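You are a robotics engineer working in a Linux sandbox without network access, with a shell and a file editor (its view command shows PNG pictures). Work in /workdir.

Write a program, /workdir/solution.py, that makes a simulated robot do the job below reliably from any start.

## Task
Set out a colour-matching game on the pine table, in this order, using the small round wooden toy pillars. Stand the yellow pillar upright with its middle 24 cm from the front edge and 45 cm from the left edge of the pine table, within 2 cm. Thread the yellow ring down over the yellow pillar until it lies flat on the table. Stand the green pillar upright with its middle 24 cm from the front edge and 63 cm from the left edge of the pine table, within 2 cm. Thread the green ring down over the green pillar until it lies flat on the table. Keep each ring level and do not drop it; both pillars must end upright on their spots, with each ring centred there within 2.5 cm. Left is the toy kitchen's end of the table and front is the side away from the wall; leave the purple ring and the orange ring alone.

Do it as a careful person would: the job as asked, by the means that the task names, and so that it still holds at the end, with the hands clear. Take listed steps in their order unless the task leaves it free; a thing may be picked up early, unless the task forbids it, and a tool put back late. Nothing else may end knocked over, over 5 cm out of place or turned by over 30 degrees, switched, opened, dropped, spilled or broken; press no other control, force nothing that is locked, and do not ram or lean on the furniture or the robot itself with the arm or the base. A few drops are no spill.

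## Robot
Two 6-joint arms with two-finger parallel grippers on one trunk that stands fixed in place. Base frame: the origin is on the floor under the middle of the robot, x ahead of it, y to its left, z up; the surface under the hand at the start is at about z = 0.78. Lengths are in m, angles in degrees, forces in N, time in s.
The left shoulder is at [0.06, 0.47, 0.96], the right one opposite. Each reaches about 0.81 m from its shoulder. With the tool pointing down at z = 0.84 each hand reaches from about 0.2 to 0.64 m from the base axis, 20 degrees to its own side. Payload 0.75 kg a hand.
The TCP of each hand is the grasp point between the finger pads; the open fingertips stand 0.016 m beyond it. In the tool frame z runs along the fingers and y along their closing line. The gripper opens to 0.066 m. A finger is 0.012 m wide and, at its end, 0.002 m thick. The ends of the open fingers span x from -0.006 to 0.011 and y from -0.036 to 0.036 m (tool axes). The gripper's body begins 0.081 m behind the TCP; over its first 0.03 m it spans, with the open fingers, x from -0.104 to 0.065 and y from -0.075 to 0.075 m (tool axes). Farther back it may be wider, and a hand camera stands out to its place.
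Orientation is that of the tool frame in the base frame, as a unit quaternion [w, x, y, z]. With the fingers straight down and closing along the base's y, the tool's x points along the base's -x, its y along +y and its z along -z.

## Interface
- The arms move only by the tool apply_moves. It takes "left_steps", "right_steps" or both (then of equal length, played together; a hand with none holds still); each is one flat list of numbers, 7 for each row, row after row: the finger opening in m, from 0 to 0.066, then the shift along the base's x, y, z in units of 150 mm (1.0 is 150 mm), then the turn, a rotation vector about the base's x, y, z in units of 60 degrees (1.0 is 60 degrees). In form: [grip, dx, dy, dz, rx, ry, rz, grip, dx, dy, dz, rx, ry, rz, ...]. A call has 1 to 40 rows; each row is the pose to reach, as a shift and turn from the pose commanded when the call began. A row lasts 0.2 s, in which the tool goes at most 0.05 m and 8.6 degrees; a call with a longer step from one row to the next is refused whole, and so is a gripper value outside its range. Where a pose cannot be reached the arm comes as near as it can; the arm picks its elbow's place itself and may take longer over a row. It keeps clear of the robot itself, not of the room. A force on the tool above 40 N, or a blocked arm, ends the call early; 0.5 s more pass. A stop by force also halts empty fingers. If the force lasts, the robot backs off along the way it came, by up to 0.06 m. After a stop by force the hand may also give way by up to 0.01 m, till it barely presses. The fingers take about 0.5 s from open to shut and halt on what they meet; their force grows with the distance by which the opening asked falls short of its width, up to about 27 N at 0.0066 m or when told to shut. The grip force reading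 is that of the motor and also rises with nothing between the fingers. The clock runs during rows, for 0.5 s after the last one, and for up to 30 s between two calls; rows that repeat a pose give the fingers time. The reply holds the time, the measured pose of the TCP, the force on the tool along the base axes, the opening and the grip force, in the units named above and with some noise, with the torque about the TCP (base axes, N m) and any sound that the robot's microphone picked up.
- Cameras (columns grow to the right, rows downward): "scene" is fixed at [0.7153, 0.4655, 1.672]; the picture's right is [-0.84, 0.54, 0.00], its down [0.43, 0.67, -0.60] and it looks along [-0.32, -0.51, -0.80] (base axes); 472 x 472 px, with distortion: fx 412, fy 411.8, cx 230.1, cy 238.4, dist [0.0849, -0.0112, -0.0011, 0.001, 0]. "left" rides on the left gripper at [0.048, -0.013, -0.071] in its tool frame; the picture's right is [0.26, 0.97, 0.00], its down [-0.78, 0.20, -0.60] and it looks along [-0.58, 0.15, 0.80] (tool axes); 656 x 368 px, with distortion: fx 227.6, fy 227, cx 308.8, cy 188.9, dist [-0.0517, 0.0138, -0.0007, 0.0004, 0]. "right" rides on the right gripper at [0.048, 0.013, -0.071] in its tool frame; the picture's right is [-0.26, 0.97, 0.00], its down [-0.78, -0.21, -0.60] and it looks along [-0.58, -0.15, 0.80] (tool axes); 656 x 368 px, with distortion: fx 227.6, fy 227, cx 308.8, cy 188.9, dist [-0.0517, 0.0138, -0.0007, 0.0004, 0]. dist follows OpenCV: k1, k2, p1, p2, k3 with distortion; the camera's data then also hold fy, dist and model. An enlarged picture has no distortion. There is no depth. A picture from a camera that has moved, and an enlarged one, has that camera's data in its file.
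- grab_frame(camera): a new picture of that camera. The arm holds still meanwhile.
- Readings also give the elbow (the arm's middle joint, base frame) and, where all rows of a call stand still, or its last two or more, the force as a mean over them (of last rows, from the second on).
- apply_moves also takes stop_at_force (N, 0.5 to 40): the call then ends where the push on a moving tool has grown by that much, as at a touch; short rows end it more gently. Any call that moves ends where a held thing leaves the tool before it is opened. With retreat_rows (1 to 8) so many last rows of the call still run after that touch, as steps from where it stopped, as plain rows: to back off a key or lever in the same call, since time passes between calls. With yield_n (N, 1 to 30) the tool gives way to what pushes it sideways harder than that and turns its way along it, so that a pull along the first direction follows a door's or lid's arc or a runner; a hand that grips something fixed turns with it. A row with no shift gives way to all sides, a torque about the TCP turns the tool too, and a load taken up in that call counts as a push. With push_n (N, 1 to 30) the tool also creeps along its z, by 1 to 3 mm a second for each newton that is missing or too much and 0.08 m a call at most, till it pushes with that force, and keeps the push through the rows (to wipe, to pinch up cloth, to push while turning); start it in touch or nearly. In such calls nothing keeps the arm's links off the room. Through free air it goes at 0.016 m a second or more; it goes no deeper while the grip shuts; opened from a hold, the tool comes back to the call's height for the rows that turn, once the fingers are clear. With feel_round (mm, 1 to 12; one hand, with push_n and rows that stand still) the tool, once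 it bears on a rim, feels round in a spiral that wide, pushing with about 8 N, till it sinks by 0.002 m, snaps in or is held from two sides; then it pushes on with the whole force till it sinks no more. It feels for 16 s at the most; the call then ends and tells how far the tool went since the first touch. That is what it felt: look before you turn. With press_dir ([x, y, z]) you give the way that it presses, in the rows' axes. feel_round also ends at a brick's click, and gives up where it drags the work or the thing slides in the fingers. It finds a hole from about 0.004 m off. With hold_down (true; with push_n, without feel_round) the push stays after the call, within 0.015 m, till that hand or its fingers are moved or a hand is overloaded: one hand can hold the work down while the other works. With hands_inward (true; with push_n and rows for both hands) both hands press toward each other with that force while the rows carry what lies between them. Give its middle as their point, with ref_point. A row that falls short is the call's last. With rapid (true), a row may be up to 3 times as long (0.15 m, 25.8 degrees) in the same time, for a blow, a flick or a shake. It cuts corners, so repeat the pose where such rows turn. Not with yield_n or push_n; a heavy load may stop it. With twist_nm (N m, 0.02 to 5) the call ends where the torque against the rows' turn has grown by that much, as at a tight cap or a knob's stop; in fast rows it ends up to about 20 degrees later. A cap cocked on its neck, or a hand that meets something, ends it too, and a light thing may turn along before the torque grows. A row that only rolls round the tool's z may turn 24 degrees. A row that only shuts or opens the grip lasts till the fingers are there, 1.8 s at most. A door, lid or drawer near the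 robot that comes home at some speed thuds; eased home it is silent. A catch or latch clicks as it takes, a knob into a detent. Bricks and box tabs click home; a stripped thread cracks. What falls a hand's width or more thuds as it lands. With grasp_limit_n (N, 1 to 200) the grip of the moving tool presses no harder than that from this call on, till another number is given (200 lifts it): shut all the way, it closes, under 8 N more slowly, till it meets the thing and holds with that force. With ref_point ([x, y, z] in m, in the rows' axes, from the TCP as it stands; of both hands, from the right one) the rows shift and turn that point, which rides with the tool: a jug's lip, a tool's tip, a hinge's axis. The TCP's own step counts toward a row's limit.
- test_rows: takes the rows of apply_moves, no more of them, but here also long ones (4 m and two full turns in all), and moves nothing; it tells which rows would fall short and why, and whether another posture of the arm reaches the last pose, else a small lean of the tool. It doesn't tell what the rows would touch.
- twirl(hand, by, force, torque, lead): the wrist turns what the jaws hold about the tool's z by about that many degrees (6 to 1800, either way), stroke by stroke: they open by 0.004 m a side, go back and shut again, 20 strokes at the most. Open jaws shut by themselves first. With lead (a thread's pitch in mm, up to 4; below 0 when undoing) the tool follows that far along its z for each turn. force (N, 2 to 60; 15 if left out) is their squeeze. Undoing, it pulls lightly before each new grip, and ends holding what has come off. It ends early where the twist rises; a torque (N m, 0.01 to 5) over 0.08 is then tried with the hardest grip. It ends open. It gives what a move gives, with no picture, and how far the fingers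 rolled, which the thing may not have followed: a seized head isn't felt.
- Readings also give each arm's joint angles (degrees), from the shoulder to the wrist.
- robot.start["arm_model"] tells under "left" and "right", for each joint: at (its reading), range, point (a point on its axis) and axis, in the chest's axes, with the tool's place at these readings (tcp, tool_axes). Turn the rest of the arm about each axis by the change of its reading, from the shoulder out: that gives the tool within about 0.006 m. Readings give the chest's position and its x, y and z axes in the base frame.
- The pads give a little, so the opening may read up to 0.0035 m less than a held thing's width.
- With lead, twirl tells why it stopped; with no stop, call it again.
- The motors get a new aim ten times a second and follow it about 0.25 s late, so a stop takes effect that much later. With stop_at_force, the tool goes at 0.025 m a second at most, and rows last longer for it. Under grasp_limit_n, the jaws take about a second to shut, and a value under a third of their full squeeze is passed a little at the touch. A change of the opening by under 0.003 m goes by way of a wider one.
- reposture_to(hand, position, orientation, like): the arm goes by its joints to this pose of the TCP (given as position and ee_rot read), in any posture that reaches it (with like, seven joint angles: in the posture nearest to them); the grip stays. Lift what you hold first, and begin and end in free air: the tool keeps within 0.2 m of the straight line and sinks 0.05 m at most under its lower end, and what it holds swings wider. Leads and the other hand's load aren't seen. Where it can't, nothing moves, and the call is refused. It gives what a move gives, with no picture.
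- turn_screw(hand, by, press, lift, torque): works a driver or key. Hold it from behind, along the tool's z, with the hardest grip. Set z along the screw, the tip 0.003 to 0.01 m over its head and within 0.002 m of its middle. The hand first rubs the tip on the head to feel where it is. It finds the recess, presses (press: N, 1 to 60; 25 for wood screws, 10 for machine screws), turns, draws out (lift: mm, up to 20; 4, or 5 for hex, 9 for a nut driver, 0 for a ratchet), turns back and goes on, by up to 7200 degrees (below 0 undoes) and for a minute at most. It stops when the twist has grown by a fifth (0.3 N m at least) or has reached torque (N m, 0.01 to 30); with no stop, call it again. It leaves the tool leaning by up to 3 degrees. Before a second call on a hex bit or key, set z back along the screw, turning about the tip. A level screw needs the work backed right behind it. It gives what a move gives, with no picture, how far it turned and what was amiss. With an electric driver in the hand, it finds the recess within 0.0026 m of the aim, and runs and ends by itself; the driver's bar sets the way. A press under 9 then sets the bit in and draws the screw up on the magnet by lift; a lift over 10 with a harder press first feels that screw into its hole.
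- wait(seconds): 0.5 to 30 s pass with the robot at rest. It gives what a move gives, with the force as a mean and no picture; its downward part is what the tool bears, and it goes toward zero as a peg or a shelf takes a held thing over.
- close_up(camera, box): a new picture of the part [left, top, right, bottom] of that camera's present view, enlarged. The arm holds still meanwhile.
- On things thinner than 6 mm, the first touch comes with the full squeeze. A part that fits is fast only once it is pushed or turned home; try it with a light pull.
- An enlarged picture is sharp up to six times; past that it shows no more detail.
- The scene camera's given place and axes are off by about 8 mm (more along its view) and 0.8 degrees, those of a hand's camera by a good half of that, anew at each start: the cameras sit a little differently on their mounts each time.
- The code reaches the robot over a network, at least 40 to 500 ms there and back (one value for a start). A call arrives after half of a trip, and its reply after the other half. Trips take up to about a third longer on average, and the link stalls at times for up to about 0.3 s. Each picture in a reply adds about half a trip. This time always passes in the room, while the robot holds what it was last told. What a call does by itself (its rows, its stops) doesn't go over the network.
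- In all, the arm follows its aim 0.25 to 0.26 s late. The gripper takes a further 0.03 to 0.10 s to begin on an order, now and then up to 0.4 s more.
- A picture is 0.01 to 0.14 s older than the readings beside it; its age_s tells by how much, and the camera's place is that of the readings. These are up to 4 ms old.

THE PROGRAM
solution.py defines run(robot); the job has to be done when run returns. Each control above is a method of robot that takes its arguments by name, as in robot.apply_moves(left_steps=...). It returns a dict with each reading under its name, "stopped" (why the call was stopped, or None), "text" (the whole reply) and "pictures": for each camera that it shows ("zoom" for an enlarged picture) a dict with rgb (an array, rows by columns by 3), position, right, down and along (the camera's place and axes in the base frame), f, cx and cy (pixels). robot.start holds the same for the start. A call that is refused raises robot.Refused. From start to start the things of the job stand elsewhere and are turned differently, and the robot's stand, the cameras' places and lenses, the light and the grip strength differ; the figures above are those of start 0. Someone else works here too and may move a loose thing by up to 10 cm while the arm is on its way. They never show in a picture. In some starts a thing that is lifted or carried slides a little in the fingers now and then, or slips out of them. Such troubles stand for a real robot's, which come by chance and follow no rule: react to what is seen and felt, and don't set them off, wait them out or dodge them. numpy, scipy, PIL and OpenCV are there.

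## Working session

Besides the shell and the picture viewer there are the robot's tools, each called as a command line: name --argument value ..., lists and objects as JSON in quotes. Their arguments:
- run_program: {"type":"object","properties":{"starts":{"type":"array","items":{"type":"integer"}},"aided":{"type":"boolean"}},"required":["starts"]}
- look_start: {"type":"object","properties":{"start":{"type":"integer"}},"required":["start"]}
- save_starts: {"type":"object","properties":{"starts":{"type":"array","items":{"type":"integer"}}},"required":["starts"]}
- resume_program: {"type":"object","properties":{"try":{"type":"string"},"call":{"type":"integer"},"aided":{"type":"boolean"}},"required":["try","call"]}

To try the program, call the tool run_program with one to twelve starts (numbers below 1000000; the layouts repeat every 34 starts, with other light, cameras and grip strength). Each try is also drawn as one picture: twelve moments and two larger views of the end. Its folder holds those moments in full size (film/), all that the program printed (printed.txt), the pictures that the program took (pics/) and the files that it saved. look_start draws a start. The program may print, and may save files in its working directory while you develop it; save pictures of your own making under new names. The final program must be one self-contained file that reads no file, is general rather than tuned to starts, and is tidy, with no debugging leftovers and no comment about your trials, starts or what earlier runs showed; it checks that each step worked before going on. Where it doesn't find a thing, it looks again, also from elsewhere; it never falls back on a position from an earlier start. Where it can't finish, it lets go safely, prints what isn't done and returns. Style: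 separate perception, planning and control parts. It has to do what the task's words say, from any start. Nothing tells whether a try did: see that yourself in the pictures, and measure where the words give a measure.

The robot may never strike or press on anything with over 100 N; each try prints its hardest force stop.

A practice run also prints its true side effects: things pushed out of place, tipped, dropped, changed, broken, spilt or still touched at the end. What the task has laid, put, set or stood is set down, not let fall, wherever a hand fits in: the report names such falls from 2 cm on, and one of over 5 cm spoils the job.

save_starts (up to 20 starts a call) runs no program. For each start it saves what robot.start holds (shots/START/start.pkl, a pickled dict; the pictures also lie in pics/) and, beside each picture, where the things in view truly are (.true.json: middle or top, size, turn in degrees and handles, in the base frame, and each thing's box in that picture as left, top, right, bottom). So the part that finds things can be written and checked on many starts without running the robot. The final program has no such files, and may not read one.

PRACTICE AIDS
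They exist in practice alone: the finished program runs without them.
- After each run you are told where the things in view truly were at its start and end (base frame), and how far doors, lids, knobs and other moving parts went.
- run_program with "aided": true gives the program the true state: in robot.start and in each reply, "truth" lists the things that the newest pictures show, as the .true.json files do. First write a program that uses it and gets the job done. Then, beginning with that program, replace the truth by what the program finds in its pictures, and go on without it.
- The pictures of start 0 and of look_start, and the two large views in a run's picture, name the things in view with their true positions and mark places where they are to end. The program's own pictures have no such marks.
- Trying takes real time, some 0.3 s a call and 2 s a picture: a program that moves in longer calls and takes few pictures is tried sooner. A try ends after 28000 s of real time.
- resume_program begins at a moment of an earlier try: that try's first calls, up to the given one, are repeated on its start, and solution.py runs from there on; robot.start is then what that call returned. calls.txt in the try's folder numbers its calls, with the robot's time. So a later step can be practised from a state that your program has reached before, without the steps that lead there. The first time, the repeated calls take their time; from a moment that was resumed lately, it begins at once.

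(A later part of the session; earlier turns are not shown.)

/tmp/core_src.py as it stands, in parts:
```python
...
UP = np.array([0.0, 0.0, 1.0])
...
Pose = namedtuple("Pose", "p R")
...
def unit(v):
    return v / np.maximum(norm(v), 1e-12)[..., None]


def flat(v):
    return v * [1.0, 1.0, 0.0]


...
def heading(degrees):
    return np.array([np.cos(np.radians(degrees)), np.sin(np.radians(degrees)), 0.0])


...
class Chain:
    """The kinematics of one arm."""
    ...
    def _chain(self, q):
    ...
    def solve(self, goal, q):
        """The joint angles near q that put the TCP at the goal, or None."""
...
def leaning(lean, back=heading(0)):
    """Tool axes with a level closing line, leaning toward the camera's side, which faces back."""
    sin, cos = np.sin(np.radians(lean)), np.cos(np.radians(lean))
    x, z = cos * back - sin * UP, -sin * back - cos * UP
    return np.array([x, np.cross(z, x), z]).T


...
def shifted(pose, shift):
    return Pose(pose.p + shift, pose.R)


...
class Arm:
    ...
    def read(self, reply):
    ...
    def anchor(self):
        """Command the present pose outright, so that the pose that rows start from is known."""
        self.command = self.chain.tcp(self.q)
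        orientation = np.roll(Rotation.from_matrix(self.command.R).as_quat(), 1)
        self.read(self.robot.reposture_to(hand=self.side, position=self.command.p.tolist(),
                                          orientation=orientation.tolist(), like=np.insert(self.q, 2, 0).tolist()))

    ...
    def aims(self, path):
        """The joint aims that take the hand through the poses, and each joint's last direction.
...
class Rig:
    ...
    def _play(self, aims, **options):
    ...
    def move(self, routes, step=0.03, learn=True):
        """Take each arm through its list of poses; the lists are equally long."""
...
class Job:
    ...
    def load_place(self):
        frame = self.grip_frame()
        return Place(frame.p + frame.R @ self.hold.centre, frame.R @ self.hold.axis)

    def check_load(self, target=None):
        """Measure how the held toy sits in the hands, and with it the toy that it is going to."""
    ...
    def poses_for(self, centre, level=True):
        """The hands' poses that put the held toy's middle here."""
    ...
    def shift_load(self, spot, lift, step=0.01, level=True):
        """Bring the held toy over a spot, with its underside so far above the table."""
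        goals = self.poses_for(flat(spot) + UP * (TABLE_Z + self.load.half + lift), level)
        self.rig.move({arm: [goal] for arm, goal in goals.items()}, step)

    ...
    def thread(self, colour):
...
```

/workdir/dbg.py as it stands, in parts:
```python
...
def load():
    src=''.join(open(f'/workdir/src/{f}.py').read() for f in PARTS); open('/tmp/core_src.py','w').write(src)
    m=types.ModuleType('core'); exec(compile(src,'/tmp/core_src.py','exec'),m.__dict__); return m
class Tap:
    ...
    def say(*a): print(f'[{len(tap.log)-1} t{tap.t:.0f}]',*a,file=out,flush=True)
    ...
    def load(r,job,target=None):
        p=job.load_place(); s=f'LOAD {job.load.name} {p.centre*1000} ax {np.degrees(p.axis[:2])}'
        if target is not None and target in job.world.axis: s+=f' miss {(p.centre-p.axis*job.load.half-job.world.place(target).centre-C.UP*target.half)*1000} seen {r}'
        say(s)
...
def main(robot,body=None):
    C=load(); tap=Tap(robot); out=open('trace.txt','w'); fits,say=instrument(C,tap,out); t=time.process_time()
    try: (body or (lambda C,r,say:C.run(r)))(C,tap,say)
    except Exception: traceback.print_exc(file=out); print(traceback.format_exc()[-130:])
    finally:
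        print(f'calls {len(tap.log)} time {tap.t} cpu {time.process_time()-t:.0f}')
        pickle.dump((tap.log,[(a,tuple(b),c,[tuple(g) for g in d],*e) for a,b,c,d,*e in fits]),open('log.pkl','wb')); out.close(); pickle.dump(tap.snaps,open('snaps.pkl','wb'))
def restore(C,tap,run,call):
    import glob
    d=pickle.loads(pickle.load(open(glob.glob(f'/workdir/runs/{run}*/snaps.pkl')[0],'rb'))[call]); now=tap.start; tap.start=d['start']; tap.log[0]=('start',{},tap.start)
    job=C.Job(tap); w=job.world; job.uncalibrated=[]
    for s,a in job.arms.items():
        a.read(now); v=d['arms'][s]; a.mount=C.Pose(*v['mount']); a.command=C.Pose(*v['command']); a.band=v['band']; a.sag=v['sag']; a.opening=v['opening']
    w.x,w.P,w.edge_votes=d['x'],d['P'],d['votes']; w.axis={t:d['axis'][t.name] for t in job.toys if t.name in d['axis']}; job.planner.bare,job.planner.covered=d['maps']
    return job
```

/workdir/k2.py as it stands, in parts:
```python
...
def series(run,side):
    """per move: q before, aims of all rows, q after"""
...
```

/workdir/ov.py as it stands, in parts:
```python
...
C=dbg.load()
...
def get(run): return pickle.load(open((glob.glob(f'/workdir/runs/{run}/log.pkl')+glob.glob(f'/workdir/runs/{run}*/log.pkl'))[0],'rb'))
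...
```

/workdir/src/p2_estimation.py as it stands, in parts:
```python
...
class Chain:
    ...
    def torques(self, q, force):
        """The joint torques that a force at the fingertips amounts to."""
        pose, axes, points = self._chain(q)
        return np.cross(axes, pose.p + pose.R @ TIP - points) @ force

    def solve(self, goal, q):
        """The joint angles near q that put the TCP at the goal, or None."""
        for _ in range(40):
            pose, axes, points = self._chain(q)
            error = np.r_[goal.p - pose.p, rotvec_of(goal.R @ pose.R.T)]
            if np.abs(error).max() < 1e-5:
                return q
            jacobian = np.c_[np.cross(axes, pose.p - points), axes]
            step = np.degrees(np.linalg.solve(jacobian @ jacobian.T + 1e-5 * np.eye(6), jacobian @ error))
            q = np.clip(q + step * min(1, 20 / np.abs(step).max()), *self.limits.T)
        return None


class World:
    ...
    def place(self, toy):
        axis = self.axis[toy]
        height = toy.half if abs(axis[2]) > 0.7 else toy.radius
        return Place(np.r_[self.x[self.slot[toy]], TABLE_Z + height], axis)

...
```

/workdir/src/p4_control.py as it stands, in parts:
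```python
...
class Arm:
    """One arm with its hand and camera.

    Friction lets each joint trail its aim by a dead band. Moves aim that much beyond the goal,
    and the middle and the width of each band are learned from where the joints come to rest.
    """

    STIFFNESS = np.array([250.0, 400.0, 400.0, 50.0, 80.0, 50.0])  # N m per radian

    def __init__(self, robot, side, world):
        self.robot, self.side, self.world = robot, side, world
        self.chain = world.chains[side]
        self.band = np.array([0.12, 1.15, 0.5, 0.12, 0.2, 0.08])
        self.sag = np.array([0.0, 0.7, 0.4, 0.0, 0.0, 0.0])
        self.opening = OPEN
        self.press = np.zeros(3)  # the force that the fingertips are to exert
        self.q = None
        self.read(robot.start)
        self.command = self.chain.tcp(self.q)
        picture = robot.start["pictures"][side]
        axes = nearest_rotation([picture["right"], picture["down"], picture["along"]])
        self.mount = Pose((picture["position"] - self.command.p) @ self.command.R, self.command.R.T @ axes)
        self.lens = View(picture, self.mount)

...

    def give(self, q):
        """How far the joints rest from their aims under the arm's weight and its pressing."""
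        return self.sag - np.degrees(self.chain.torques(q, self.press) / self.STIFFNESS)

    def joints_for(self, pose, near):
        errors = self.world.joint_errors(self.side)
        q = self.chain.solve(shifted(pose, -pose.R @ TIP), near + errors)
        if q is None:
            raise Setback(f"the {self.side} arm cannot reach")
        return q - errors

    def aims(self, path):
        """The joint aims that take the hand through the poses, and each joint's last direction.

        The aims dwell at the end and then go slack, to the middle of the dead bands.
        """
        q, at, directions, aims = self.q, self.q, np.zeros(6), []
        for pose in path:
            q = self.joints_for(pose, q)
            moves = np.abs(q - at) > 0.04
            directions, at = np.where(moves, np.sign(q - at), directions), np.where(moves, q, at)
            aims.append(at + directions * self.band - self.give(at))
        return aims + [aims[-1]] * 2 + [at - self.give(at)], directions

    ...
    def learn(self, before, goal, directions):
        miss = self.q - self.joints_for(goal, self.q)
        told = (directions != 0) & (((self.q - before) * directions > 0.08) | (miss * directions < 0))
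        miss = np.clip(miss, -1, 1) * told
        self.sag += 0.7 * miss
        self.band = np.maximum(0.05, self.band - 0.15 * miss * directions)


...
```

```bash
cd /workdir && cat > k8.py <<'E'
from k2 import *
ch,S=series('024','left'); log,_=get('024')
K=np.array([250,400,400,50,80,50.])
out=[]
for i,q,A,q2,F,T in S[1:]:
    p,ax,pt=ch._chain(q2); tau=-(np.cross(ax,pt[4]-pt)@np.array(F)+ax@np.array(T))
    J=np.array(log[i][2]['left_joint angles'])[C.Chain.JOINTS]
    out.append((i,A[-1]-J,tau,J))
d=np.array([o[1] for o in out]); tau=np.array([o[2] for o in out])
for j in range(6):
    M=np.c_[np.radians(d[:,j]),np.ones(len(d))]; w=np.linalg.lstsq(M,tau[:,j],rcond=None)[0]; print(j,w,tau[:,j].std(),(tau[:,j]-M@w).std())
for i,a,t,J in out: print(i,'aim-J',a[[0,1,2,4]],'tau',t, 'J',(J-out[0][3])[[0,1,2,4]])
E
python k8.py | sed 's/  */ /g'
```

```text
0 [60.67 -0.02] 0.31758321426255054 0.29131294773838573
1 [ 136.36 2.78] 2.0842496700953945 0.4679503011578163
2 [ 49.29 0.06] 1.1454046636059472 1.1356379617583594
3 [-29.44 -0.04] 0.07339855520698167 0.06084043855061098
4 [-28.49 -0.03] 0.27916142567987395 0.25627957765382414
5 [ 4.79 -0.01] 0.0335141430707046 0.032085509623084874
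3 aim-J [ 0.10 -1.03 -0.59 -0.24] tau [ 0.02 0.42 -1.93 -0.12 0.32 0.01] J [ 0.00 0.00 0.00 0.00]
4 aim-J [ 0.10 -1.03 -0.59 -0.24] tau [-0.11 0.65 -1.61 -0.09 0.33 0.01] J [ 0.00 0.00 0.00 0.00]
5 aim-J [ 0.10 -1.03 -0.49 -0.24] tau [ 0.16 0.61 -1.50 -0.07 0.28 -0.01] J [ 0.00 0.00 -0.10 0.00]
6 aim-J [ 0.10 -1.03 -0.49 -0.24] tau [ 0.26 0.84 -1.28 -0.11 0.29 -0.03] J [ 0.00 0.00 -0.10 0.00]
7 aim-J [ 0.20 -1.03 -0.49 -0.24] tau [-0.10 0.12 -0.66 -0.08 0.12 -0.01] J [ 0.00 0.00 -0.10 0.00]
8 aim-J [ 0.30 -1.03 -0.29 -0.34] tau [ 0.33 0.64 -2.22 -0.06 0.35 0.01] J [ 0.00 0.00 -0.30 0.10]
9 aim-J [ 0.20 -1.13 -0.29 0.06] tau [ 0.20 -0.20 0.67 -0.11 -0.34 -0.04] J [ 0.20 0.10 -0.30 -0.30]
10 aim-J [ 0.20 -1.13 -0.29 0.16] tau [ 0.07 -0.26 0.60 -0.09 -0.27 -0.03] J [ 0.30 0.10 -0.30 -0.40]
11 aim-J [ 0.10 -1.03 -0.39 0.16] tau [ 0.43 0.38 1.01 -0.08 -0.26 0.02] J [ 0.50 0.00 -0.20 -0.40]
12 aim-J [ 0.20 -1.13 -0.39 0.16] tau [ 0.93 -0.08 1.05 -0.09 -0.28 0.01] J [ 0.50 0.10 -0.20 -0.40]
13 aim-J [ 0.10 -1.03 -0.39 0.16] tau [ 0.67 -0.21 0.23 -0.05 0.00 -0.01] J [ 0.70 0.00 -0.20 -0.40]
14 aim-J [ 0.20 -1.03 -0.39 0.16] tau [ 0.16 -0.68 0.77 0.11 -0.26 0.03] J [ 0.70 0.00 -0.20 -0.40]
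15 aim-J [ 0.10 -1.03 -0.39 0.16] tau [ 0.07 -0.06 1.06 -0.05 -0.13 -0.02] J [ 0.70 0.00 -0.20 -0.40]
16 aim-J [-0.00 -1.03 -0.39 0.16] tau [-0.19 -0.03 1.13 -0.10 -0.18 -0.00] J [ 0.70 0.00 -0.20 -0.40]
17 aim-J [-0.10 -1.03 -0.49 0.16] tau [-0.09 -0.23 -0.26 -0.05 -0.00 0.01] J [ 0.70 0.00 -0.10 -0.40]
18 aim-J [-0.20 -1.03 -0.49 0.16] tau [-0.47 -0.28 0.04 -0.04 -0.01 -0.04] J [ 0.70 0.00 -0.10 -0.40]
19 aim-J [-0.20 -1.03 -0.49 0.16] tau [-0.00 0.08 -0.17 -0.06 0.07 0.03] J [ 0.60 0.00 -0.10 -0.40]
20 aim-J [-0.30 -1.03 -0.49 0.16] tau [ 0.18 0.30 0.02 -0.02 0.10 -0.01] J [ 0.60 0.00 -0.10 -0.40]
21 aim-J [-0.30 -1.03 -0.49 0.16] tau [-0.37 -0.22 0.61 -0.07 -0.08 -0.03] J [ 0.50 0.00 -0.10 -0.40]
22 aim-J [-0.20 -1.03 -0.49 0.16] tau [-0.19 -0.25 -0.01 -0.06 -0.00 -0.08] J [ 0.30 0.00 -0.10 -0.40]
23 aim-J [-0.20 -1.03 -0.39 0.26] tau [-0.40 -0.50 1.56 -0.04 -0.39 -0.07] J [ 0.30 0.00 0.00 -0.50]
24 aim-J [-0.20 -1.03 -0.19 0.06] tau [-0.01 0.34 1.49 -0.10 -0.04 -0.06] J [ 0.30 0.00 0.00 -0.30]
25 aim-J [-0.20 -1.13 -0.29 0.16] tau [-0.09 0.26 1.84 -0.08 -0.35 -0.04] J [ 0.30 0.10 0.30 -0.40]
26 aim-J [-0.20 -1.13 -0.09 0.16] tau [-0.44 0.24 0.90 -0.05 0.36 -0.05] J [ 0.30 0.10 0.30 -0.40]
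27 aim-J [-0.20 -1.13 0.01 0.16] tau [ 0.10 0.32 1.80 -0.13 -0.09 -0.02] J [ 0.30 0.10 0.40 -0.40]
28 aim-J [-0.20 -1.13 0.01 0.16] tau [-0.32 0.14 1.66 -0.06 -0.10 -0.03] J [ 0.30 0.10 0.60 -0.40]
29 aim-J [-0.20 -1.13 -0.19 0.16] tau [-0.16 -0.23 1.61 -0.05 -0.38 0.01] J [ 0.30 0.10 1.00 -0.40]
30 aim-J [-0.20 -1.13 -0.09 0.16] tau [-0.64 0.46 0.90 -0.08 0.37 -0.01] J [ 0.30 0.10 1.10 -0.40]
31 aim-J [-0.20 -1.13 -0.29 -0.14] tau [-0.14 0.40 -0.65 -0.11 0.35 -0.02] J [ 0.30 0.10 1.10 -0.10]
32 aim-J [-0.00 -1.13 -0.49 -0.14] tau [-0.11 0.36 -1.42 0.08 0.23 0.02] J [ 0.10 0.10 1.10 -0.10]
33 aim-J [-0.00 -1.13 -0.49 -0.14] tau [ 0.34 -0.25 -0.60 -0.07 -0.35 0.01] J [ 0.10 0.10 0.90 -0.10]
34 aim-J [-0.00 -1.13 -0.49 -0.24] tau [-0.12 0.76 -1.97 -0.08 0.34 -0.01] J [ 0.10 0.10 0.70 0.00]
35 aim-J [-0.00 -1.13 -0.29 -0.44] tau [-0.29 1.15 -1.86 -0.05 0.36 -0.01] J [ 0.10 0.10 0.30 0.20]
36 aim-J [-0.00 -1.13 -0.49 -0.34] tau [-0.66 0.20 -0.64 0.07 -0.33 0.02] J [ 0.10 0.10 0.30 0.10]
37 aim-J [-0.00 -1.13 -0.39 -0.34] tau [ 0.17 0.54 -2.16 -0.06 0.22 -0.02] J [ 0.10 0.10 0.00 0.10]
38 aim-J [-0.00 -1.13 -0.29 -0.44] tau [-0.01 0.66 -2.12 -0.10 0.36 -0.07] J [ 0.10 0.10 -0.30 0.20]
39 aim-J [-0.00 -0.83 -0.29 -0.34] tau [ 0.16 0.89 -0.07 -0.12 -0.35 0.01] J [ 0.10 0.10 -0.30 0.10]
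40 aim-J [-0.00 -0.53 -0.29 0.26] tau [-0.21 1.20 1.56 -0.08 -0.35 -0.00] J [ 0.10 0.10 -0.30 -0.50]
41 aim-J [-0.00 -0.23 -0.29 0.16] tau [-0.21 1.97 1.18 -0.02 -0.24 -0.07] J [ 0.10 0.10 -0.30 -0.40]
42 aim-J [-0.00 -0.33 -0.29 -0.04] tau [ 0.30 2.09 -0.67 0.05 0.33 -0.03] J [ 0.10 0.50 -0.30 -0.20]
43 aim-J [-0.00 -0.13 -0.29 -0.04] tau [ 0.23 1.82 0.22 0.04 -0.34 -0.04] J [ 0.10 0.60 -0.30 -0.20]
44 aim-J [-0.00 -0.13 -0.29 0.16] tau [ 0.28 2.39 0.79 -0.05 -0.33 0.00] J [ 0.10 0.90 -0.30 -0.40]
45 aim-J [-0.00 -0.63 -0.19 -0.34] tau [-0.86 2.19 -2.06 -0.00 0.33 0.02] J [ 0.10 1.70 -0.40 0.10]
46 aim-J [-0.00 -0.53 -0.09 -0.24] tau [-0.28 2.17 -0.47 0.01 -0.36 -0.02] J [ 0.10 1.90 -0.50 0.00]
47 aim-J [-0.00 -0.83 -0.09 -0.24] tau [ 0.04 2.11 -1.29 0.02 0.35 0.00] J [ 0.10 1.90 -0.50 0.00]
48 aim-J [-0.00 -1.13 -0.09 -0.14] tau [-0.34 0.04 0.90 -0.07 -0.37 0.00] J [ 0.10 1.90 -0.50 -0.10]
49 aim-J [-0.00 -1.43 -0.09 -0.24] tau [-0.02 0.36 -0.62 -0.09 0.40 0.02] J [ 0.10 1.90 -0.50 0.00]
50 aim-J [-0.00 -1.73 -0.09 -0.24] tau [ 0.23 -2.03 1.03 0.05 -0.31 0.02] J [ 0.10 1.90 -0.50 0.00]
51 aim-J [-0.00 -2.03 -0.09 -0.04] tau [ 0.40 -2.25 1.09 -0.08 -0.35 0.04] J [ 0.10 1.90 -0.50 -0.20]
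52 aim-J [-0.00 -2.33 -0.09 -0.04] tau [ 0.39 -3.01 -0.31 0.07 0.04 0.01] J [ 0.10 1.90 -0.50 -0.20]
53 aim-J [-0.00 -2.63 -0.09 -0.34] tau [-0.61 -3.24 -1.29 0.06 0.25 0.02] J [ 0.10 1.90 -0.50 0.10]
54 aim-J [-0.00 -2.83 -0.09 -0.34] tau [-0.16 -3.66 -1.24 0.09 0.38 -0.01] J [ 0.10 1.80 -0.50 0.10]
55 aim-J [-0.00 -3.13 -0.09 -0.34] tau [-0.40 -4.43 -1.09 0.08 0.02 0.01] J [ 0.10 1.80 -0.50 0.10]
56 aim-J [-0.00 -2.93 -0.09 -0.04] tau [ 0.06 -4.27 0.97 -0.01 -0.34 -0.02] J [ 0.10 1.30 -0.50 -0.20]
57 aim-J [-0.00 -3.13 -0.09 -0.24] tau [-0.53 -4.20 -0.80 0.01 0.37 0.01] J [ 0.10 1.20 -0.50 0.00]
58 aim-J [-0.00 -2.93 -0.09 -0.24] tau [-0.26 -4.27 0.26 0.09 0.04 -0.01] J [ 0.10 0.70 -0.50 0.00]
59 aim-J [-0.00 -2.83 -0.09 -0.24] tau [-0.53 -3.74 -0.75 0.08 0.31 -0.03] J [ 0.10 0.60 -0.50 0.00]
60 aim-J [-0.00 -2.83 -0.09 -0.34] tau [-0.13 -4.04 -0.85 0.07 0.34 0.04] J [ 0.10 0.60 -0.50 0.10]
61 aim-J [-0.00 -2.83 -0.09 -0.34] tau [ 0.06 -3.67 -0.59 0.11 0.35 0.01] J [ 0.10 0.60 -0.50 0.10]
62 aim-J [-0.00 -2.83 0.01 -0.34] tau [ 0.41 -4.06 -1.00 0.08 0.19 0.08] J [ 0.10 0.60 -0.60 0.10]
63 aim-J [-0.00 -2.73 0.01 -0.34] tau [-0.13 -4.15 -0.30 0.08 -0.14 0.04] J [ 0.10 0.50 -0.60 0.10]
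64 aim-J [-0.00 -2.73 0.01 -0.19] tau [ 0.31 -3.72 -0.15 0.06 -0.09 0.05] J [ 0.10 0.50 -0.60 0.10]
65 aim-J [-0.00 -2.73 -0.09 0.06] tau [-0.11 -3.86 1.40 0.04 -0.37 0.05] J [ 0.10 0.50 -0.50 0.00]
66 aim-J [-0.00 -2.73 -0.09 0.01] tau [-0.14 -3.35 -0.56 0.07 0.32 -0.00] J [ 0.10 0.50 -0.50 0.20]
67 aim-J [-0.00 -2.63 -0.19 0.16] tau [ 0.27 -3.96 0.28 0.04 0.15 0.00] J [ 0.10 0.40 -0.40 0.20]
68 aim-J [-0.00 -2.63 -0.19 0.01] tau [-0.21 -2.89 -0.25 -0.11 0.21 0.01] J [ 0.10 0.40 -0.40 0.50]
69 aim-J [-0.00 -2.63 -0.09 -0.14] tau [ 0.14 -3.22 -1.33 -0.09 0.37 0.00] J [ 0.10 0.40 -0.50 0.50]
70 aim-J [-0.00 -2.63 -0.09 -0.39] tau [-0.12 -4.06 -1.60 0.10 -0.09 0.03] J [ 0.10 0.40 -0.50 0.60]
71 aim-J [-0.00 -2.53 -0.09 -0.44] tau [-0.29 -3.46 -1.31 0.07 -0.14 0.06] J [ 0.10 0.30 -0.50 0.50]
72 aim-J [-0.00 -2.53 -0.09 -0.59] tau [-0.10 -3.03 -1.36 0.13 -0.17 0.08] J [ 0.10 0.30 -0.50 0.50]
73 aim-J [-0.00 -2.53 -0.19 0.06] tau [ 0.11 -4.34 1.12 0.07 -0.36 0.07] J [ 0.10 0.30 -0.40 -0.30]
```

```bash
cd /workdir && cat > e3.py <<'E'
import sys; sys.path.insert(0,'/workdir')
import dbg, numpy as np
def body(C,tap,say):
    np.set_printoptions(precision=2,floatmode='fixed',sign=' ')
    job=C.Job(tap); a=job.arms['left']; a.anchor()
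    job.rig.move({a:[C.Pose(np.array([.48,.12,.90]),C.leaning(7,C.heading(140)))]})
    aim=a.chain.solve(a.command,a.q); aim0=aim.copy(); J0=np.array(tap.last['left_joint angles'])[C.Chain.JOINTS]
    def go(tag,aims):
        job.rig._play({a:aims}); r=tap.last; p,ax,pt=a.chain._chain(a.q)
        tau=-(np.cross(ax,pt[4]-pt)@np.array(r['left_contact_force'])+ax@np.array(r['left_torque']))
        say(tag,'aim %.2f'%np.abs(aims[-1]-aim0).max(),'J',' '.join('%.1f'%v for v in np.array(r['left_joint angles'])[C.Chain.JOINTS]-J0),'tau',tau[[1,2,4]])
    for kick,n in ((1.0,4),(4.0,1)):
        k=np.eye(6)[5]*kick
        for j,st,m in ((4,.15,5),(4,-.15,5),(2,.2,6),(2,-.2,6)):
            for i in range(m):
                aim=aim+np.eye(6)[j]*st; go(f'k{kick} j{j}',[aim+k*(-1)**i for i in range(n)]+[aim]*2)
def run(robot): dbg.main(robot,body)
E
cp e3.py solution.py
```

```text
(no output)
```

run_program --starts '[0]'

```text
start 0: the program ran to its end; ended at 69 s after 46 calls; force stops 0; side effects: none; picture: runs/025_start0/film.png
truly, at the start (base frame, m): toy pillar middle [0.379, 0.08, 0.81], turned 107.0 degrees; pine table top [0.47, -0.245, 0.78], turned -90.0 degrees; stacking ring middle [0.391, 0.235, 0.793], turned 44.0 degrees; toy pillar middle [0.396, 0.027, 0.81], turned -36.0 degrees; stacking ring middle [0.368, -0.092, 0.793], turned 45.0 degrees; letter block X middle [0.486, -0.35, 0.799], turned -90.0 degrees; letter block V middle [0.555, -0.333, 0.799], turned -90.0 degrees; letter block W middle [0.386, -0.43, 0.799], turned -90.0 degrees; board book middle [0.646, -0.3, 0.788], turned -90.0 degrees; letter block Y middle [0.506, -0.43, 0.799], turned -90.0 degrees
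truly, at the end (base frame, m): toy pillar middle [0.379, 0.08, 0.81], turned 107.0 degrees; pine table top [0.47, -0.245, 0.78], turned -90.0 degrees; stacking ring middle [0.391, 0.235, 0.793], turned 44.0 degrees; toy pillar middle [0.396, 0.027, 0.81], turned -36.0 degrees; stacking ring middle [0.368, -0.092, 0.793], turned 45.0 degrees; letter block A middle [0.779, 0.014, 0.803], turned -87.0 degrees; toy van middle [0.741, 0.341, 0.802], turned -110.0 degrees; letter block E middle [0.779, -0.047, 0.803], turned -95.0 degrees; letter block X middle [0.486, -0.35, 0.799], turned -90.0 degrees; letter block B middle [0.837, 0.013, 0.803], turned -87.0 degrees; letter block I middle [0.779, -0.105, 0.803], turned -92.0 degrees; letter block V middle [0.555, -0.333, 0.799], turned -90.0 degrees; letter block F middle [0.837, -0.044, 0.803], turned -83.0 degrees; toy car middle [0.679, 0.46, 0.802], turned -60.0 degrees; letter block W middle [0.386, -0.43, 0.799], turned -90.0 degrees; letter block M middle [0.779, -0.159, 0.803], turned -90.0 degrees
calls 47 time 69.2 cpu 0
```

```bash
cd /workdir && sed 's/  */ /g; s/\[[0-9]* t[0-9]*\] //' runs/025_start0/trace.txt
```

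```text
move l [ 480.00 120.00 900.00] e [-1.46 0.23 -6.10] r 0.7 w 65.9 F [ 1 -2 0]
k1.0 j4 aim 0.15 J 0.0 0.0 0.0 0.0 0.2 -0.4 tau [ 0.18 0.83 -0.39]
k1.0 j4 aim 0.30 J 0.0 -0.1 -0.2 -0.1 0.5 -0.3 tau [-0.14 -0.91 0.26]
k1.0 j4 aim 0.45 J 0.0 -0.1 -0.2 -0.1 0.6 -0.3 tau [-0.23 -0.59 0.19]
k1.0 j4 aim 0.60 J 0.0 -0.1 -0.2 -0.3 0.6 -0.1 tau [ 0.70 -0.57 0.27]
k1.0 j4 aim 0.75 J 0.0 0.0 -0.3 -0.2 1.2 -0.3 tau [ 0.91 -1.83 0.36]
k1.0 j4 aim 0.60 J 0.0 0.0 -0.3 -0.1 0.7 -0.4 tau [-0.09 1.46 -0.34]
k1.0 j4 aim 0.45 J 0.0 0.0 -0.3 0.1 0.7 -0.4 tau [-0.08 -0.15 0.01]
k1.0 j4 aim 0.30 J 0.0 0.0 -0.4 -0.1 0.7 -0.4 tau [ 0.85 -0.40 0.19]
k1.0 j4 aim 0.15 J 0.0 0.0 -0.2 -0.2 0.4 -0.5 tau [ 0.45 -0.95 0.35]
k1.0 j4 aim 0.00 J 0.0 0.0 -0.3 0.1 0.4 -0.4 tau [ 0.28 0.04 0.04]
k1.0 j2 aim 0.20 J 0.0 0.0 -0.3 -0.1 0.4 -0.5 tau [ 0.50 -0.00 -0.08]
k1.0 j2 aim 0.40 J 0.0 0.0 0.3 -0.2 -0.1 -0.3 tau [-0.27 0.83 0.08]
k1.0 j2 aim 0.60 J 0.0 0.0 0.3 -0.2 0.1 -0.4 tau [-0.74 0.43 0.16]
k1.0 j2 aim 0.80 J 0.0 0.0 0.4 -0.1 0.3 -0.2 tau [-0.11 1.63 -0.34]
k1.0 j2 aim 1.00 J 0.0 0.0 0.8 -0.2 0.1 -0.4 tau [-0.39 -0.76 0.25]
k1.0 j2 aim 1.20 J 0.0 0.0 0.9 -0.2 0.1 -0.3 tau [-0.55 1.09 -0.12]
k1.0 j2 aim 1.00 J 0.0 0.0 0.8 0.1 0.4 -0.5 tau [ 0.24 -0.96 -0.07]
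k1.0 j2 aim 0.80 J 0.0 -0.1 0.6 -0.2 0.3 -0.3 tau [-0.82 0.29 -0.40]
k1.0 j2 aim 0.60 J 0.0 -0.1 0.4 -0.1 0.3 -0.2 tau [-0.61 0.54 -0.36]
k1.0 j2 aim 0.40 J 0.0 -0.1 0.2 -0.1 0.4 -0.2 tau [-0.31 -0.33 -0.29]
k1.0 j2 aim 0.20 J 0.0 -0.1 0.0 0.1 0.5 -0.4 tau [-0.03 -0.96 -0.13]
k1.0 j2 aim 0.00 J 0.0 -0.1 -0.2 0.0 0.0 -0.5 tau [-0.19 1.52 -0.36]
k4.0 j4 aim 0.15 J 0.0 -0.1 -0.2 0.1 0.5 -0.3 tau [ 0.68 -0.32 -0.19]
k4.0 j4 aim 0.30 J 0.0 -0.1 -0.3 0.1 0.5 -0.2 tau [ 0.27 -0.56 0.23]
k4.0 j4 aim 0.45 J 0.0 -0.1 -0.3 0.1 0.5 -0.3 tau [ 0.33 -0.52 0.21]
k4.0 j4 aim 0.60 J 0.0 -0.1 -0.5 0.1 1.0 -0.3 tau [ 0.73 -1.41 -0.06]
k4.0 j4 aim 0.75 J 0.0 -0.1 -0.5 0.1 1.1 -0.3 tau [ 0.90 -0.67 0.06]
k4.0 j4 aim 0.60 J 0.0 -0.1 -0.5 0.0 1.1 -0.1 tau [ 0.32 -0.31 -0.11]
k4.0 j4 aim 0.45 J 0.0 -0.1 -0.5 0.0 1.1 0.0 tau [ 0.33 -0.26 -0.11]
k4.0 j4 aim 0.30 J 0.0 0.0 -0.5 0.0 0.5 -0.1 tau [ 0.14 1.41 -0.34]
k4.0 j4 aim 0.15 J 0.0 0.0 -0.5 -0.1 0.4 -0.1 tau [-0.07 1.35 -0.34]
k4.0 j4 aim 0.00 J 0.0 -0.1 -0.4 0.0 0.4 -0.3 tau [ 0.44 -0.51 0.24]
k4.0 j2 aim 0.20 J 0.0 0.0 -0.4 0.1 0.3 0.0 tau [-0.15 1.46 -0.36]
k4.0 j2 aim 0.40 J 0.0 0.0 -0.3 0.1 0.2 -0.2 tau [-0.65 1.36 -0.39]
k4.0 j2 aim 0.60 J 0.0 0.0 -0.2 0.1 0.4 -0.2 tau [-0.03 0.44 0.35]
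k4.0 j2 aim 0.80 J 0.0 0.0 0.0 0.1 0.5 -0.3 tau [-0.27 1.53 -0.04]
k4.0 j2 aim 1.00 J 0.0 0.0 0.1 0.0 0.5 -0.2 tau [ 0.61 1.26 0.26]
k4.0 j2 aim 1.20 J 0.0 0.0 0.6 -0.1 0.2 -0.3 tau [-0.38 1.53 -0.36]
k4.0 j2 aim 1.00 J 0.0 0.0 0.7 -0.1 0.2 -0.3 tau [-0.46 -0.55 0.16]
k4.0 j2 aim 0.80 J 0.0 0.0 0.6 -0.1 0.3 0.1 tau [-1.02 0.16 -0.33]
k4.0 j2 aim 0.60 J 0.0 0.0 0.3 -0.1 0.1 -0.1 tau [-0.30 0.90 -0.34]
k4.0 j2 aim 0.40 J 0.0 0.0 0.3 0.0 0.2 -0.3 tau [-0.12 -1.07 -0.37]
k4.0 j2 aim 0.20 J 0.0 0.0 0.1 0.0 0.1 -0.1 tau [ 0.07 0.83 -0.42]
k4.0 j2 aim 0.00 J 0.0 0.0 -0.2 -0.1 0.2 -0.1 tau [ 0.03 0.19 -0.39]
```

```bash
cd /workdir && cat > e3.py <<'E'
import sys; sys.path.insert(0,'/workdir')
import dbg, numpy as np
def body(C,tap,say):
    np.set_printoptions(precision=2,floatmode='fixed',sign=' ')
    job=C.Job(tap); a=job.arms['left']; a.anchor()
    job.rig.move({a:[C.Pose(np.array([.5,.47,.95]),C.leaning(0,C.heading(180)))]})
    a.anchor()
    for name,k,st,n in (('rz',6,.06/60,30),('rx',4,.06/60,24),('y',2,.25/150,24)):
        out=[]
        for i in range(n):
            row=[.066]+[0.]*6; row[k]=st
            r=tap.apply_moves(left_steps=row+row); J=r['left_joint angles']
            out.append('%.1f'%J[6] if name=='rz' else '%.1f/%.1f'%(J[4],J[0]) if name=='rx' else '%.1f/%.1f'%(r['left_position'][1]*1000,J[6]))
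        say(name,' '.join(out))
def run(robot): dbg.main(robot,body)
E
cp e3.py solution.py
```

```text
(no output)
```

run_program --starts '[0]' --aided true

```text
start 0: the program ran to its end; ended at 82 s after 81 calls; force stops 0; side effects: none; picture: runs/026_start0/film.png
truly, at the start (base frame, m): toy pillar middle [0.379, 0.08, 0.81], turned 107.0 degrees; pine table top [0.47, -0.245, 0.78], turned -90.0 degrees; stacking ring middle [0.391, 0.235, 0.793], turned 44.0 degrees; toy pillar middle [0.396, 0.027, 0.81], turned -36.0 degrees; stacking ring middle [0.368, -0.092, 0.793], turned 45.0 degrees; letter block X middle [0.486, -0.35, 0.799], turned -90.0 degrees; letter block V middle [0.555, -0.333, 0.799], turned -90.0 degrees; letter block W middle [0.386, -0.43, 0.799], turned -90.0 degrees; board book middle [0.646, -0.3, 0.788], turned -90.0 degrees; letter block Y middle [0.506, -0.43, 0.799], turned -90.0 degrees
truly, at the end (base frame, m): toy pillar middle [0.379, 0.08, 0.81], turned 107.0 degrees; pine table top [0.47, -0.245, 0.78], turned -90.0 degrees; stacking ring middle [0.391, 0.235, 0.793], turned 44.0 degrees; toy pillar middle [0.396, 0.027, 0.81], turned -36.0 degrees; stacking ring middle [0.368, -0.092, 0.793], turned 45.0 degrees; toy car middle [0.679, 0.46, 0.802], turned -60.0 degrees; stacking ring middle [0.739, 0.446, 0.813], turned -79.0 degrees; toy van middle [0.741, 0.341, 0.802], turned -110.0 degrees; toy pumpkin middle [0.848, 0.462, 0.819], turned -90.0 degrees; letter block X middle [0.486, -0.35, 0.799], turned -90.0 degrees; toy bowl middle [0.85, 0.46, 0.801], turned -90.0 degrees; letter block V middle [0.555, -0.333, 0.799], turned -90.0 degrees; letter block W middle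 [0.386, -0.43, 0.799], turned -90.0 degrees; board book middle [0.646, -0.3, 0.788], turned -90.0 degrees; letter block Y middle [0.506, -0.43, 0.799], turned -90.0 degrees
calls 82 time 81.7 cpu 0
```

```bash
cd /workdir && sed 's/  */ /g; s/\[[0-9]* t[0-9]*\] //' runs/026_start0/trace.txt
```

```text
move l [ 500.00 470.00 950.00] e [-0.13 0.53 -4.00] r 0.5 w 65.9 F [ 5 0 1]
rz -0.1 -0.1 -0.1 -0.1 -0.1 -0.1 -0.1 0.1 0.1 0.1 0.1 0.4 0.4 0.4 0.4 0.5 1.0 1.0 1.0 1.0 1.0 1.0 1.0 1.4 1.4 1.6 1.6 1.6 1.6 1.6
rx -0.1/0.0 -0.1/0.0 -0.1/0.0 -0.1/0.0 -0.1/0.0 -0.1/0.0 -0.1/0.0 -0.5/0.1 -0.5/0.1 -0.5/0.1 -0.5/0.1 -0.5/0.1 -0.5/0.1 -1.0/0.3 -1.0/0.3 -1.0/0.3 -1.0/0.3 -1.0/0.3 -1.0/0.3 -1.0/0.3 -1.5/0.4 -1.5/0.4 -1.5/0.5 -1.5/0.5
y 471.4/2.4 471.4/2.4 471.4/2.4 471.4/2.4 471.4/2.4 471.4/2.4 471.4/2.4 471.5/2.4 471.5/2.4 471.5/2.4 471.6/2.4 471.7/2.4 471.7/2.4 471.8/2.4 471.8/2.4 471.9/2.4 472.3/2.3 472.6/2.3 472.7/2.3 473.5/2.2 473.6/2.2 473.6/2.2 473.7/2.2 474.3/2.0
```

```bash
cd /workdir && python - <<'E'
import pickle,numpy as np
log,_=pickle.load(open('/workdir/runs/026_start0/log.pkl','rb'))
L=[e[2] for e in log[4:]]
print('Tz',' '.join('%.2f'%r['left_torque'][2] for r in L[:30]))
print('J5',' '.join('%.1f'%r['left_joint angles'][6] for r in L[:30]))
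print('Tx',' '.join('%.2f'%r['left_torque'][0] for r in L[30:54]))
print('Fy',' '.join('%.1f'%r['left_contact_force'][1] for r in L[30:54]))
print('y ',' '.join('%.1f'%(r['left_position'][1]*1000) for r in L[30:54]))
print('Fy',' '.join('%.1f'%r['left_contact_force'][1] for r in L[54:]))
print('J0',' '.join('%.1f'%r['left_joint angles'][0] for r in L[54:]))
print(L[0]['text'])
E
```

```text
Tz 0.01 -0.02 0.02 0.02 -0.02 -0.02 0.00 -0.05 -0.04 -0.02 -0.05 0.00 0.01 0.02 -0.02 -0.01 -0.01 -0.01 -0.02 -0.02 -0.01 -0.02 -0.01 0.00 -0.01 0.01 0.02 0.03 0.01 0.04
J5 -0.1 -0.1 -0.1 -0.1 -0.1 -0.1 -0.1 0.1 0.1 0.1 0.1 0.4 0.4 0.4 0.4 0.5 1.0 1.0 1.0 1.0 1.0 1.0 1.0 1.4 1.4 1.6 1.6 1.6 1.6 1.6
Tx -0.08 -0.07 -0.07 -0.07 -0.05 -0.06 -0.07 -0.03 -0.03 0.02 -0.01 -0.02 0.00 0.02 -0.02 -0.01 0.01 -0.01 0.00 -0.02 -0.11 -0.07 -0.10 -0.08
Fy -0.3 -0.6 -0.7 0.2 -0.3 0.3 -0.5 1.7 1.7 -0.2 0.2 -0.1 0.9 0.2 0.3 0.5 0.3 0.1 0.5 1.3 0.1 0.7 0.3 0.5
y  470.1 470.1 470.1 470.1 470.1 470.2 470.2 471.3 471.2 471.2 471.2 471.1 471.1 470.9 470.9 470.8 470.8 470.8 470.8 470.8 471.7 471.6 471.6 471.5
Fy 0.9 1.6 0.3 -0.2 -1.1 -0.6 0.1 -0.6 0.7 0.2 0.0 -0.2 -0.6 -0.3 -0.5 -0.1 -0.5 0.3 -1.4 -0.7 -0.5 0.0 -0.5 -0.6
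J0 0.5 0.5 0.5 0.5 0.5 0.5 0.5 0.5 0.5 0.5 0.5 0.5 0.5 0.4 0.4 0.4 0.4 0.3 0.3 0.2 0.2 0.2 0.2 0.1
time_s: 6.4
left_position: [0.5, 0.4704, 0.9612]
left_ee_rot: [-0.004, 0.0, 1.0, 0.001]
left_contact_force: [-0.6, 0.1, 4.5]
left_torque: [0.01, 0.04, 0.01]
left_width: 0.0659
left_grasp_force: 0.0
left_joint angles: [0.0, 18.0, 0.0, 84.7, -0.1, 77.9, -0.1]
left_elbow: [0.209, 0.4701, 1.2271]
right_position: [0.3442, -0.083, 1.0217]
right_ee_rot: [-0.004, -0.001, 1.0, -0.004]
right_contact_force: [-0.2, 0.2, -0.5]
right_torque: [-0.04, -0.06, 0.0]
right_width: 0.0659
right_grasp_force: 0.0
right_joint angles: [53.7, 25.6, 0.0, 61.3, 0.0, 93.8, 53.6]
right_elbow: [0.1679, -0.3219, 1.205]
left joints allow a turn about the tool's z of: [170.0, -170.0]
chest position: [-0.0, -0.0001, 0.9601]
chest axes: [[1.0, 0.0, 0.0], [0.0, 1.0, 0.0], [0.0, 0.0, 1.0]]
```

```bash
cd /workdir && cat > e3.py <<'E'
import sys; sys.path.insert(0,'/workdir')
import dbg, numpy as np
def body(C,tap,say):
    np.set_printoptions(precision=2,floatmode='fixed',sign=' ')
    job=C.Job(tap); a=job.arms['left']; a.anchor()
    job.rig.move({a:[C.Pose(np.array([.5,.47,.95]),C.leaning(0,C.heading(180)))]})
    for name,kick in (('none',{}),('z5',{3:5/150}),('ry2',{5:2/60}),('rz3',{6:3/60})):
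        a.read(tap.last); a.anchor(); out=[]
        for st in [.1/60]*13+[-.1/60]*13:
            row=[.066]+[0.]*6; row[4]=st; k=list(row)
            for i,v in kick.items(): k[i]+=v
            r=tap.apply_moves(left_steps=k+row+row); J=r['left_joint angles']
            out.append('%.1f'%-J[4]+'|'*(len(out)==12))
        say(name,' '.join(out))
def run(robot): dbg.main(robot,body)
E
cp e3.py solution.py
```

```text
(no output)
```

run_program --starts '[0]' --aided true

```text
start 0: the program ran to its end; ended at 130 s after 110 calls; force stops 0; side effects: none; picture: runs/027_start0/film.png
truly, at the start (base frame, m): toy pillar middle [0.379, 0.08, 0.81], turned 107.0 degrees; pine table top [0.47, -0.245, 0.78], turned -90.0 degrees; stacking ring middle [0.391, 0.235, 0.793], turned 44.0 degrees; toy pillar middle [0.396, 0.027, 0.81], turned -36.0 degrees; stacking ring middle [0.368, -0.092, 0.793], turned 45.0 degrees; letter block X middle [0.486, -0.35, 0.799], turned -90.0 degrees; letter block V middle [0.555, -0.333, 0.799], turned -90.0 degrees; letter block W middle [0.386, -0.43, 0.799], turned -90.0 degrees; board book middle [0.646, -0.3, 0.788], turned -90.0 degrees; letter block Y middle [0.506, -0.43, 0.799], turned -90.0 degrees
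truly, at the end (base frame, m): toy pillar middle [0.379, 0.08, 0.81], turned 107.0 degrees; pine table top [0.47, -0.245, 0.78], turned -90.0 degrees; stacking ring middle [0.391, 0.235, 0.793], turned 44.0 degrees; toy pillar middle [0.396, 0.027, 0.81], turned -36.0 degrees; stacking ring middle [0.368, -0.092, 0.793], turned 45.0 degrees; toy car middle [0.679, 0.46, 0.802], turned -60.0 degrees; stacking ring middle [0.739, 0.446, 0.813], turned -79.0 degrees; toy van middle [0.741, 0.341, 0.802], turned -110.0 degrees; toy pumpkin middle [0.848, 0.462, 0.819], turned -90.0 degrees; letter block X middle [0.486, -0.35, 0.799], turned -90.0 degrees; toy bowl middle [0.85, 0.46, 0.801], turned -90.0 degrees; letter block V middle [0.555, -0.333, 0.799], turned -90.0 degrees; letter block W middle [0.386, -0.43, 0.799], turned -90.0 degrees; board book middle [0.646, -0.3, 0.788], turned -90.0 degrees; letter block Y middle [0.506, -0.43, 0.799], turned -90.0 degrees
calls 111 time 130.2 cpu 0
```

```bash
cd /workdir && sed 's/  */ /g; s/\[[0-9]* t[0-9]*\] //' runs/027_start0/trace.txt
```

```text
move l [ 500.00 470.00 950.00] e [-0.46 0.53 -4.20] r 0.6 w 65.9 F [ 0 -1 -1]
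none -0.0 -0.0 0.3 0.3 0.3 0.6 0.6 0.6 0.9 1.0 1.0 1.0 1.3| 1.3 1.3 1.3 1.0 1.0 1.0 0.6 0.7 0.7 0.7 0.2 0.2 0.2
z5 0.1 0.1 0.1 0.6 0.6 0.6 0.6 1.1 1.1 1.1 1.1 1.1 1.6| 1.4 1.4 1.4 1.4 1.4 1.0 1.0 1.0 0.5 0.5 0.5 0.5 0.5
ry2 0.5 0.7 0.7 0.8 1.1 1.0 1.0 1.3 1.3 1.3 1.4 1.7 1.7| 1.7 1.6 1.4 1.3 1.3 1.2 1.1 1.0 0.9 0.8 0.7 0.5 0.4
rz3 0.4 0.5 0.6 0.8 0.7 0.9 1.0 1.2 1.2 1.2 1.4 1.6 1.8| 1.6 1.5 1.2 1.1 1.3 1.1 0.9 0.6 0.6 0.6 0.4 0.3 0.3
```

```bash
cd /workdir && cp -r src src_v1 && python - <<'E'
import re
p='src/p2_estimation.py'; s=open(p).read()
s=s.replace('''    def solve(self, goal, q):''','''    def levers(self, q):
        """The leverage that the weight of the elbow, the wrist and the hand has on each joint."""
        pose, axes, points = self._chain(q)
        parts = ((0.5, points[2], 2), (1.0, points[4], 3), (0.6, pose.p, 6))
        return sum(share * (np.cross(axes, point - points) @ -UP) * (np.arange(6) < joints)
                   for share, point, joints in parts)

    def solve(self, goal, q):''')
open(p,'w').write(s)
p='src/p4_control.py'; s=open(p).read()
s=s.replace('''    STIFFNESS = np.array([250.0, 400.0, 400.0, 50.0, 80.0, 50.0])  # N m per radian
''','''    STIFFNESS = np.array([250.0, 150.0, 400.0, 50.0, 80.0, 50.0])  # N m per radian
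    BAND_BY_LEVER = np.array([0.0, 1.06, 0.0, 0.0, 0.0, 0.0])
    SAG_BY_LEVER = np.array([0.0, 1.79, 1.5, 0.0, 0.0, 0.0])
    LEARNING = np.array([0.2, 0.45, 0.45, 0.2, 0.3, 0.1])
    SLACK = 1.0
    LEAST = 0.04
''')
s=s.replace('''        self.band = np.array([0.12, 1.15, 0.5, 0.12, 0.2, 0.08])
        self.sag = np.array([0.0, 0.7, 0.4, 0.0, 0.0, 0.0])
''','''        self.band = np.array([0.11, 0.33, 0.4, 0.05, 0.12, 0.08])
        self.sag = np.array([0.0, -0.06, -0.32, 0.0, 0.0, 0.0])
''')
a=s.index('    def give(self, q):'); b=s.index('    def joints_for')
s=s[:a]+'''    def aim(self, q, directions):
        """The aims that bring joints which move in these directions to rest at q."""
        levers = self.chain.levers(q)
        return (q + directions * (self.band + self.BAND_BY_LEVER * np.abs(levers))
                - self.sag - self.SAG_BY_LEVER * levers
                + np.degrees(self.chain.torques(q, self.press) / self.STIFFNESS))

'''+s[b:]
s=s.replace('''moves = np.abs(q - at) > 0.04''','moves = np.abs(q - at) > self.LEAST')
s=s.replace('''            aims.append(at + directions * self.band - self.give(at))
        return aims + [aims[-1]] * 2 + [at - self.give(at)], directions''','''            aims.append(self.aim(at, directions))
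        return aims + [aims[-1]] * 2 + [self.aim(at, directions * (1 - self.SLACK))], directions''')
s=s.replace('''        miss = np.clip(miss, -1, 1) * told
        self.sag += 0.7 * miss
        self.band = np.maximum(0.05, self.band - 0.15 * miss * directions)''','''        miss = np.clip(miss, -1, 1) * told * self.LEARNING
        self.sag += 0.67 * miss
        self.band = np.maximum(0.03, self.band - 0.33 * miss * directions)''')
open(p,'w').write(s)
p='dbg.py'; s=open(p).read()
s=s.replace("a.band=v['band']; a.sag=v['sag']; a.opening=v['opening']","a.opening=v['opening']\n        if int(run[:3])>27: a.band=v['band']; a.sag=v['sag']")
open(p,'w').write(s)
E
cat > e4.py <<'E'
import sys; sys.path.insert(0,'/workdir')
import dbg, numpy as np
def body(C,tap,say):
    job=dbg.restore(C,tap,'023_start4',46); 
    def test(pillar):
        ring=job.load; job.shift_load(job.load_place().centre,.08); job.check_load(); spot=job.world.place(pillar).centre; a=job.holders[0]
        rad=C.unit(C.flat(spot-a.chain.shoulder)); B=np.array([rad,np.cross(C.UP,rad),C.UP])
        job.shift_load(spot,.08); job.check_load(); 
        rng=np.random.default_rng(0); base=job.poses_for(C.flat(spot)+C.UP*(C.TABLE_Z+ring.half+.08))
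        for slack,least in ((1,.04),(0,.04),(0,.12),(.3,.04)):
            C.Arm.SLACK=slack; C.Arm.LEAST=least; E=[]
            for i in range(14):
                e=[]; off=C.flat(rng.normal(size=3)*.0005)
                for dz in (.006,.002,-.004):
                    job.rig.move({h:[C.shifted(g,off+C.UP*dz)] for h,g in base.items()},.004)
                    e.append(B@(job.load_place().centre-C.flat(spot)-off-C.UP*(C.TABLE_Z+ring.half+.08+dz))*1000)
                E.append(e)
            E=np.array(E); print(slack,least,'mean',*E.mean(0),'sd',*E.std(0))
        raise SystemError
    job.lower_onto=test; job.thread('yellow')
def run(robot): dbg.main(robot,body)
E
cp e4.py solution.py
```

```text
(no output)
```

resume_program --try "023_start4" --call 46 --aided true

```text
start 4: the program ran to its end; ended at 435 s after 185 calls; force stops 0; side effects: stack ring is still touched; picture: runs/028_start4/film.png
truly, at the start (base frame, m): toy pillar middle [0.353, 0.044, 0.81], turned -158.0 degrees; pine table top [0.47, -0.295, 0.78], turned -90.0 degrees; stacking ring middle [0.317, 0.257, 0.793], turned 90.0 degrees; toy pillar middle [0.34, -0.031, 0.81], turned 39.0 degrees; stacking ring middle [0.28, -0.136, 0.793], turned -96.0 degrees; letter block X middle [0.447, -0.4, 0.799], turned -90.0 degrees
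truly, at the end (base frame, m): toy pillar middle [0.48, 0.061, 0.81], turned -143.0 degrees; pine table top [0.47, -0.295, 0.78], turned -90.0 degrees; stacking ring middle [0.479, 0.06, 0.866], turned 105.0 degrees; toy pillar middle [0.34, -0.031, 0.81], turned 39.0 degrees; stacking ring middle [0.28, -0.136, 0.793], turned -96.0 degrees; letter block W middle [0.347, -0.48, 0.799], turned -90.0 degrees; letter block X middle [0.447, -0.4, 0.799], turned -90.0 degrees; letter block Y middle [0.467, -0.48, 0.799], turned -90.0 degrees; letter block V middle [0.516, -0.383, 0.799], turned -90.0 degrees; board book middle [0.387, -0.61, 0.788], turned -84.0 degrees; letter block A middle [0.779, -0.036, 0.803], turned -87.0 degrees; letter block E middle [0.779, -0.097, 0.803], turned -95.0 degrees; toy van middle [0.741, 0.291, 0.802], turned -110.0 degrees; board book middle [0.607, -0.35, 0.788], turned -90.0 degrees; letter block B middle [0.837, -0.037, 0.803], turned -87.0 degrees; letter block I middle [0.779, -0.156, 0.803], turned -92.0 degrees
1 0.04 mean [ 0.2 -0.4  0.1] [-0.  -0.3 -0.3] [-0.2 -0.1 -0. ] sd [1.1 0.8 2.7] [0.8 0.6 1.9] [1.1 0.6 1.9]
0 0.04 mean [ 0.2 -0.3  0.2] [0.2 0.1 0.4] [-0.3  0.3 -0.5] sd [1.3 0.6 1.5] [0.9 0.4 1.8] [0.7 0.6 1.2]
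0 0.12 mean [0.3 0.1 0.6] [-0.   0.8  0.3] [-0.6  0.3 -0.5] sd [1.3 0.9 2. ] [1.1 0.8 2.8] [1.1 0.8 1.7]
0.3 0.04 mean [-0.3 -0.6 -0.4] [-0.1 -0.1 -0.1] [0.1 0.2 0.4] sd [1.1 0.5 2.3] [1.  0.7 1.5] [0.7 0.7 2.1]

    self.lower_onto(pillar)
    ~~~~~~~~~~~~~~~^^^^^^^^
  File "solution.py", line 19, in test
    raise SystemError
SystemError

calls 186 time 435.1 cpu 3
```

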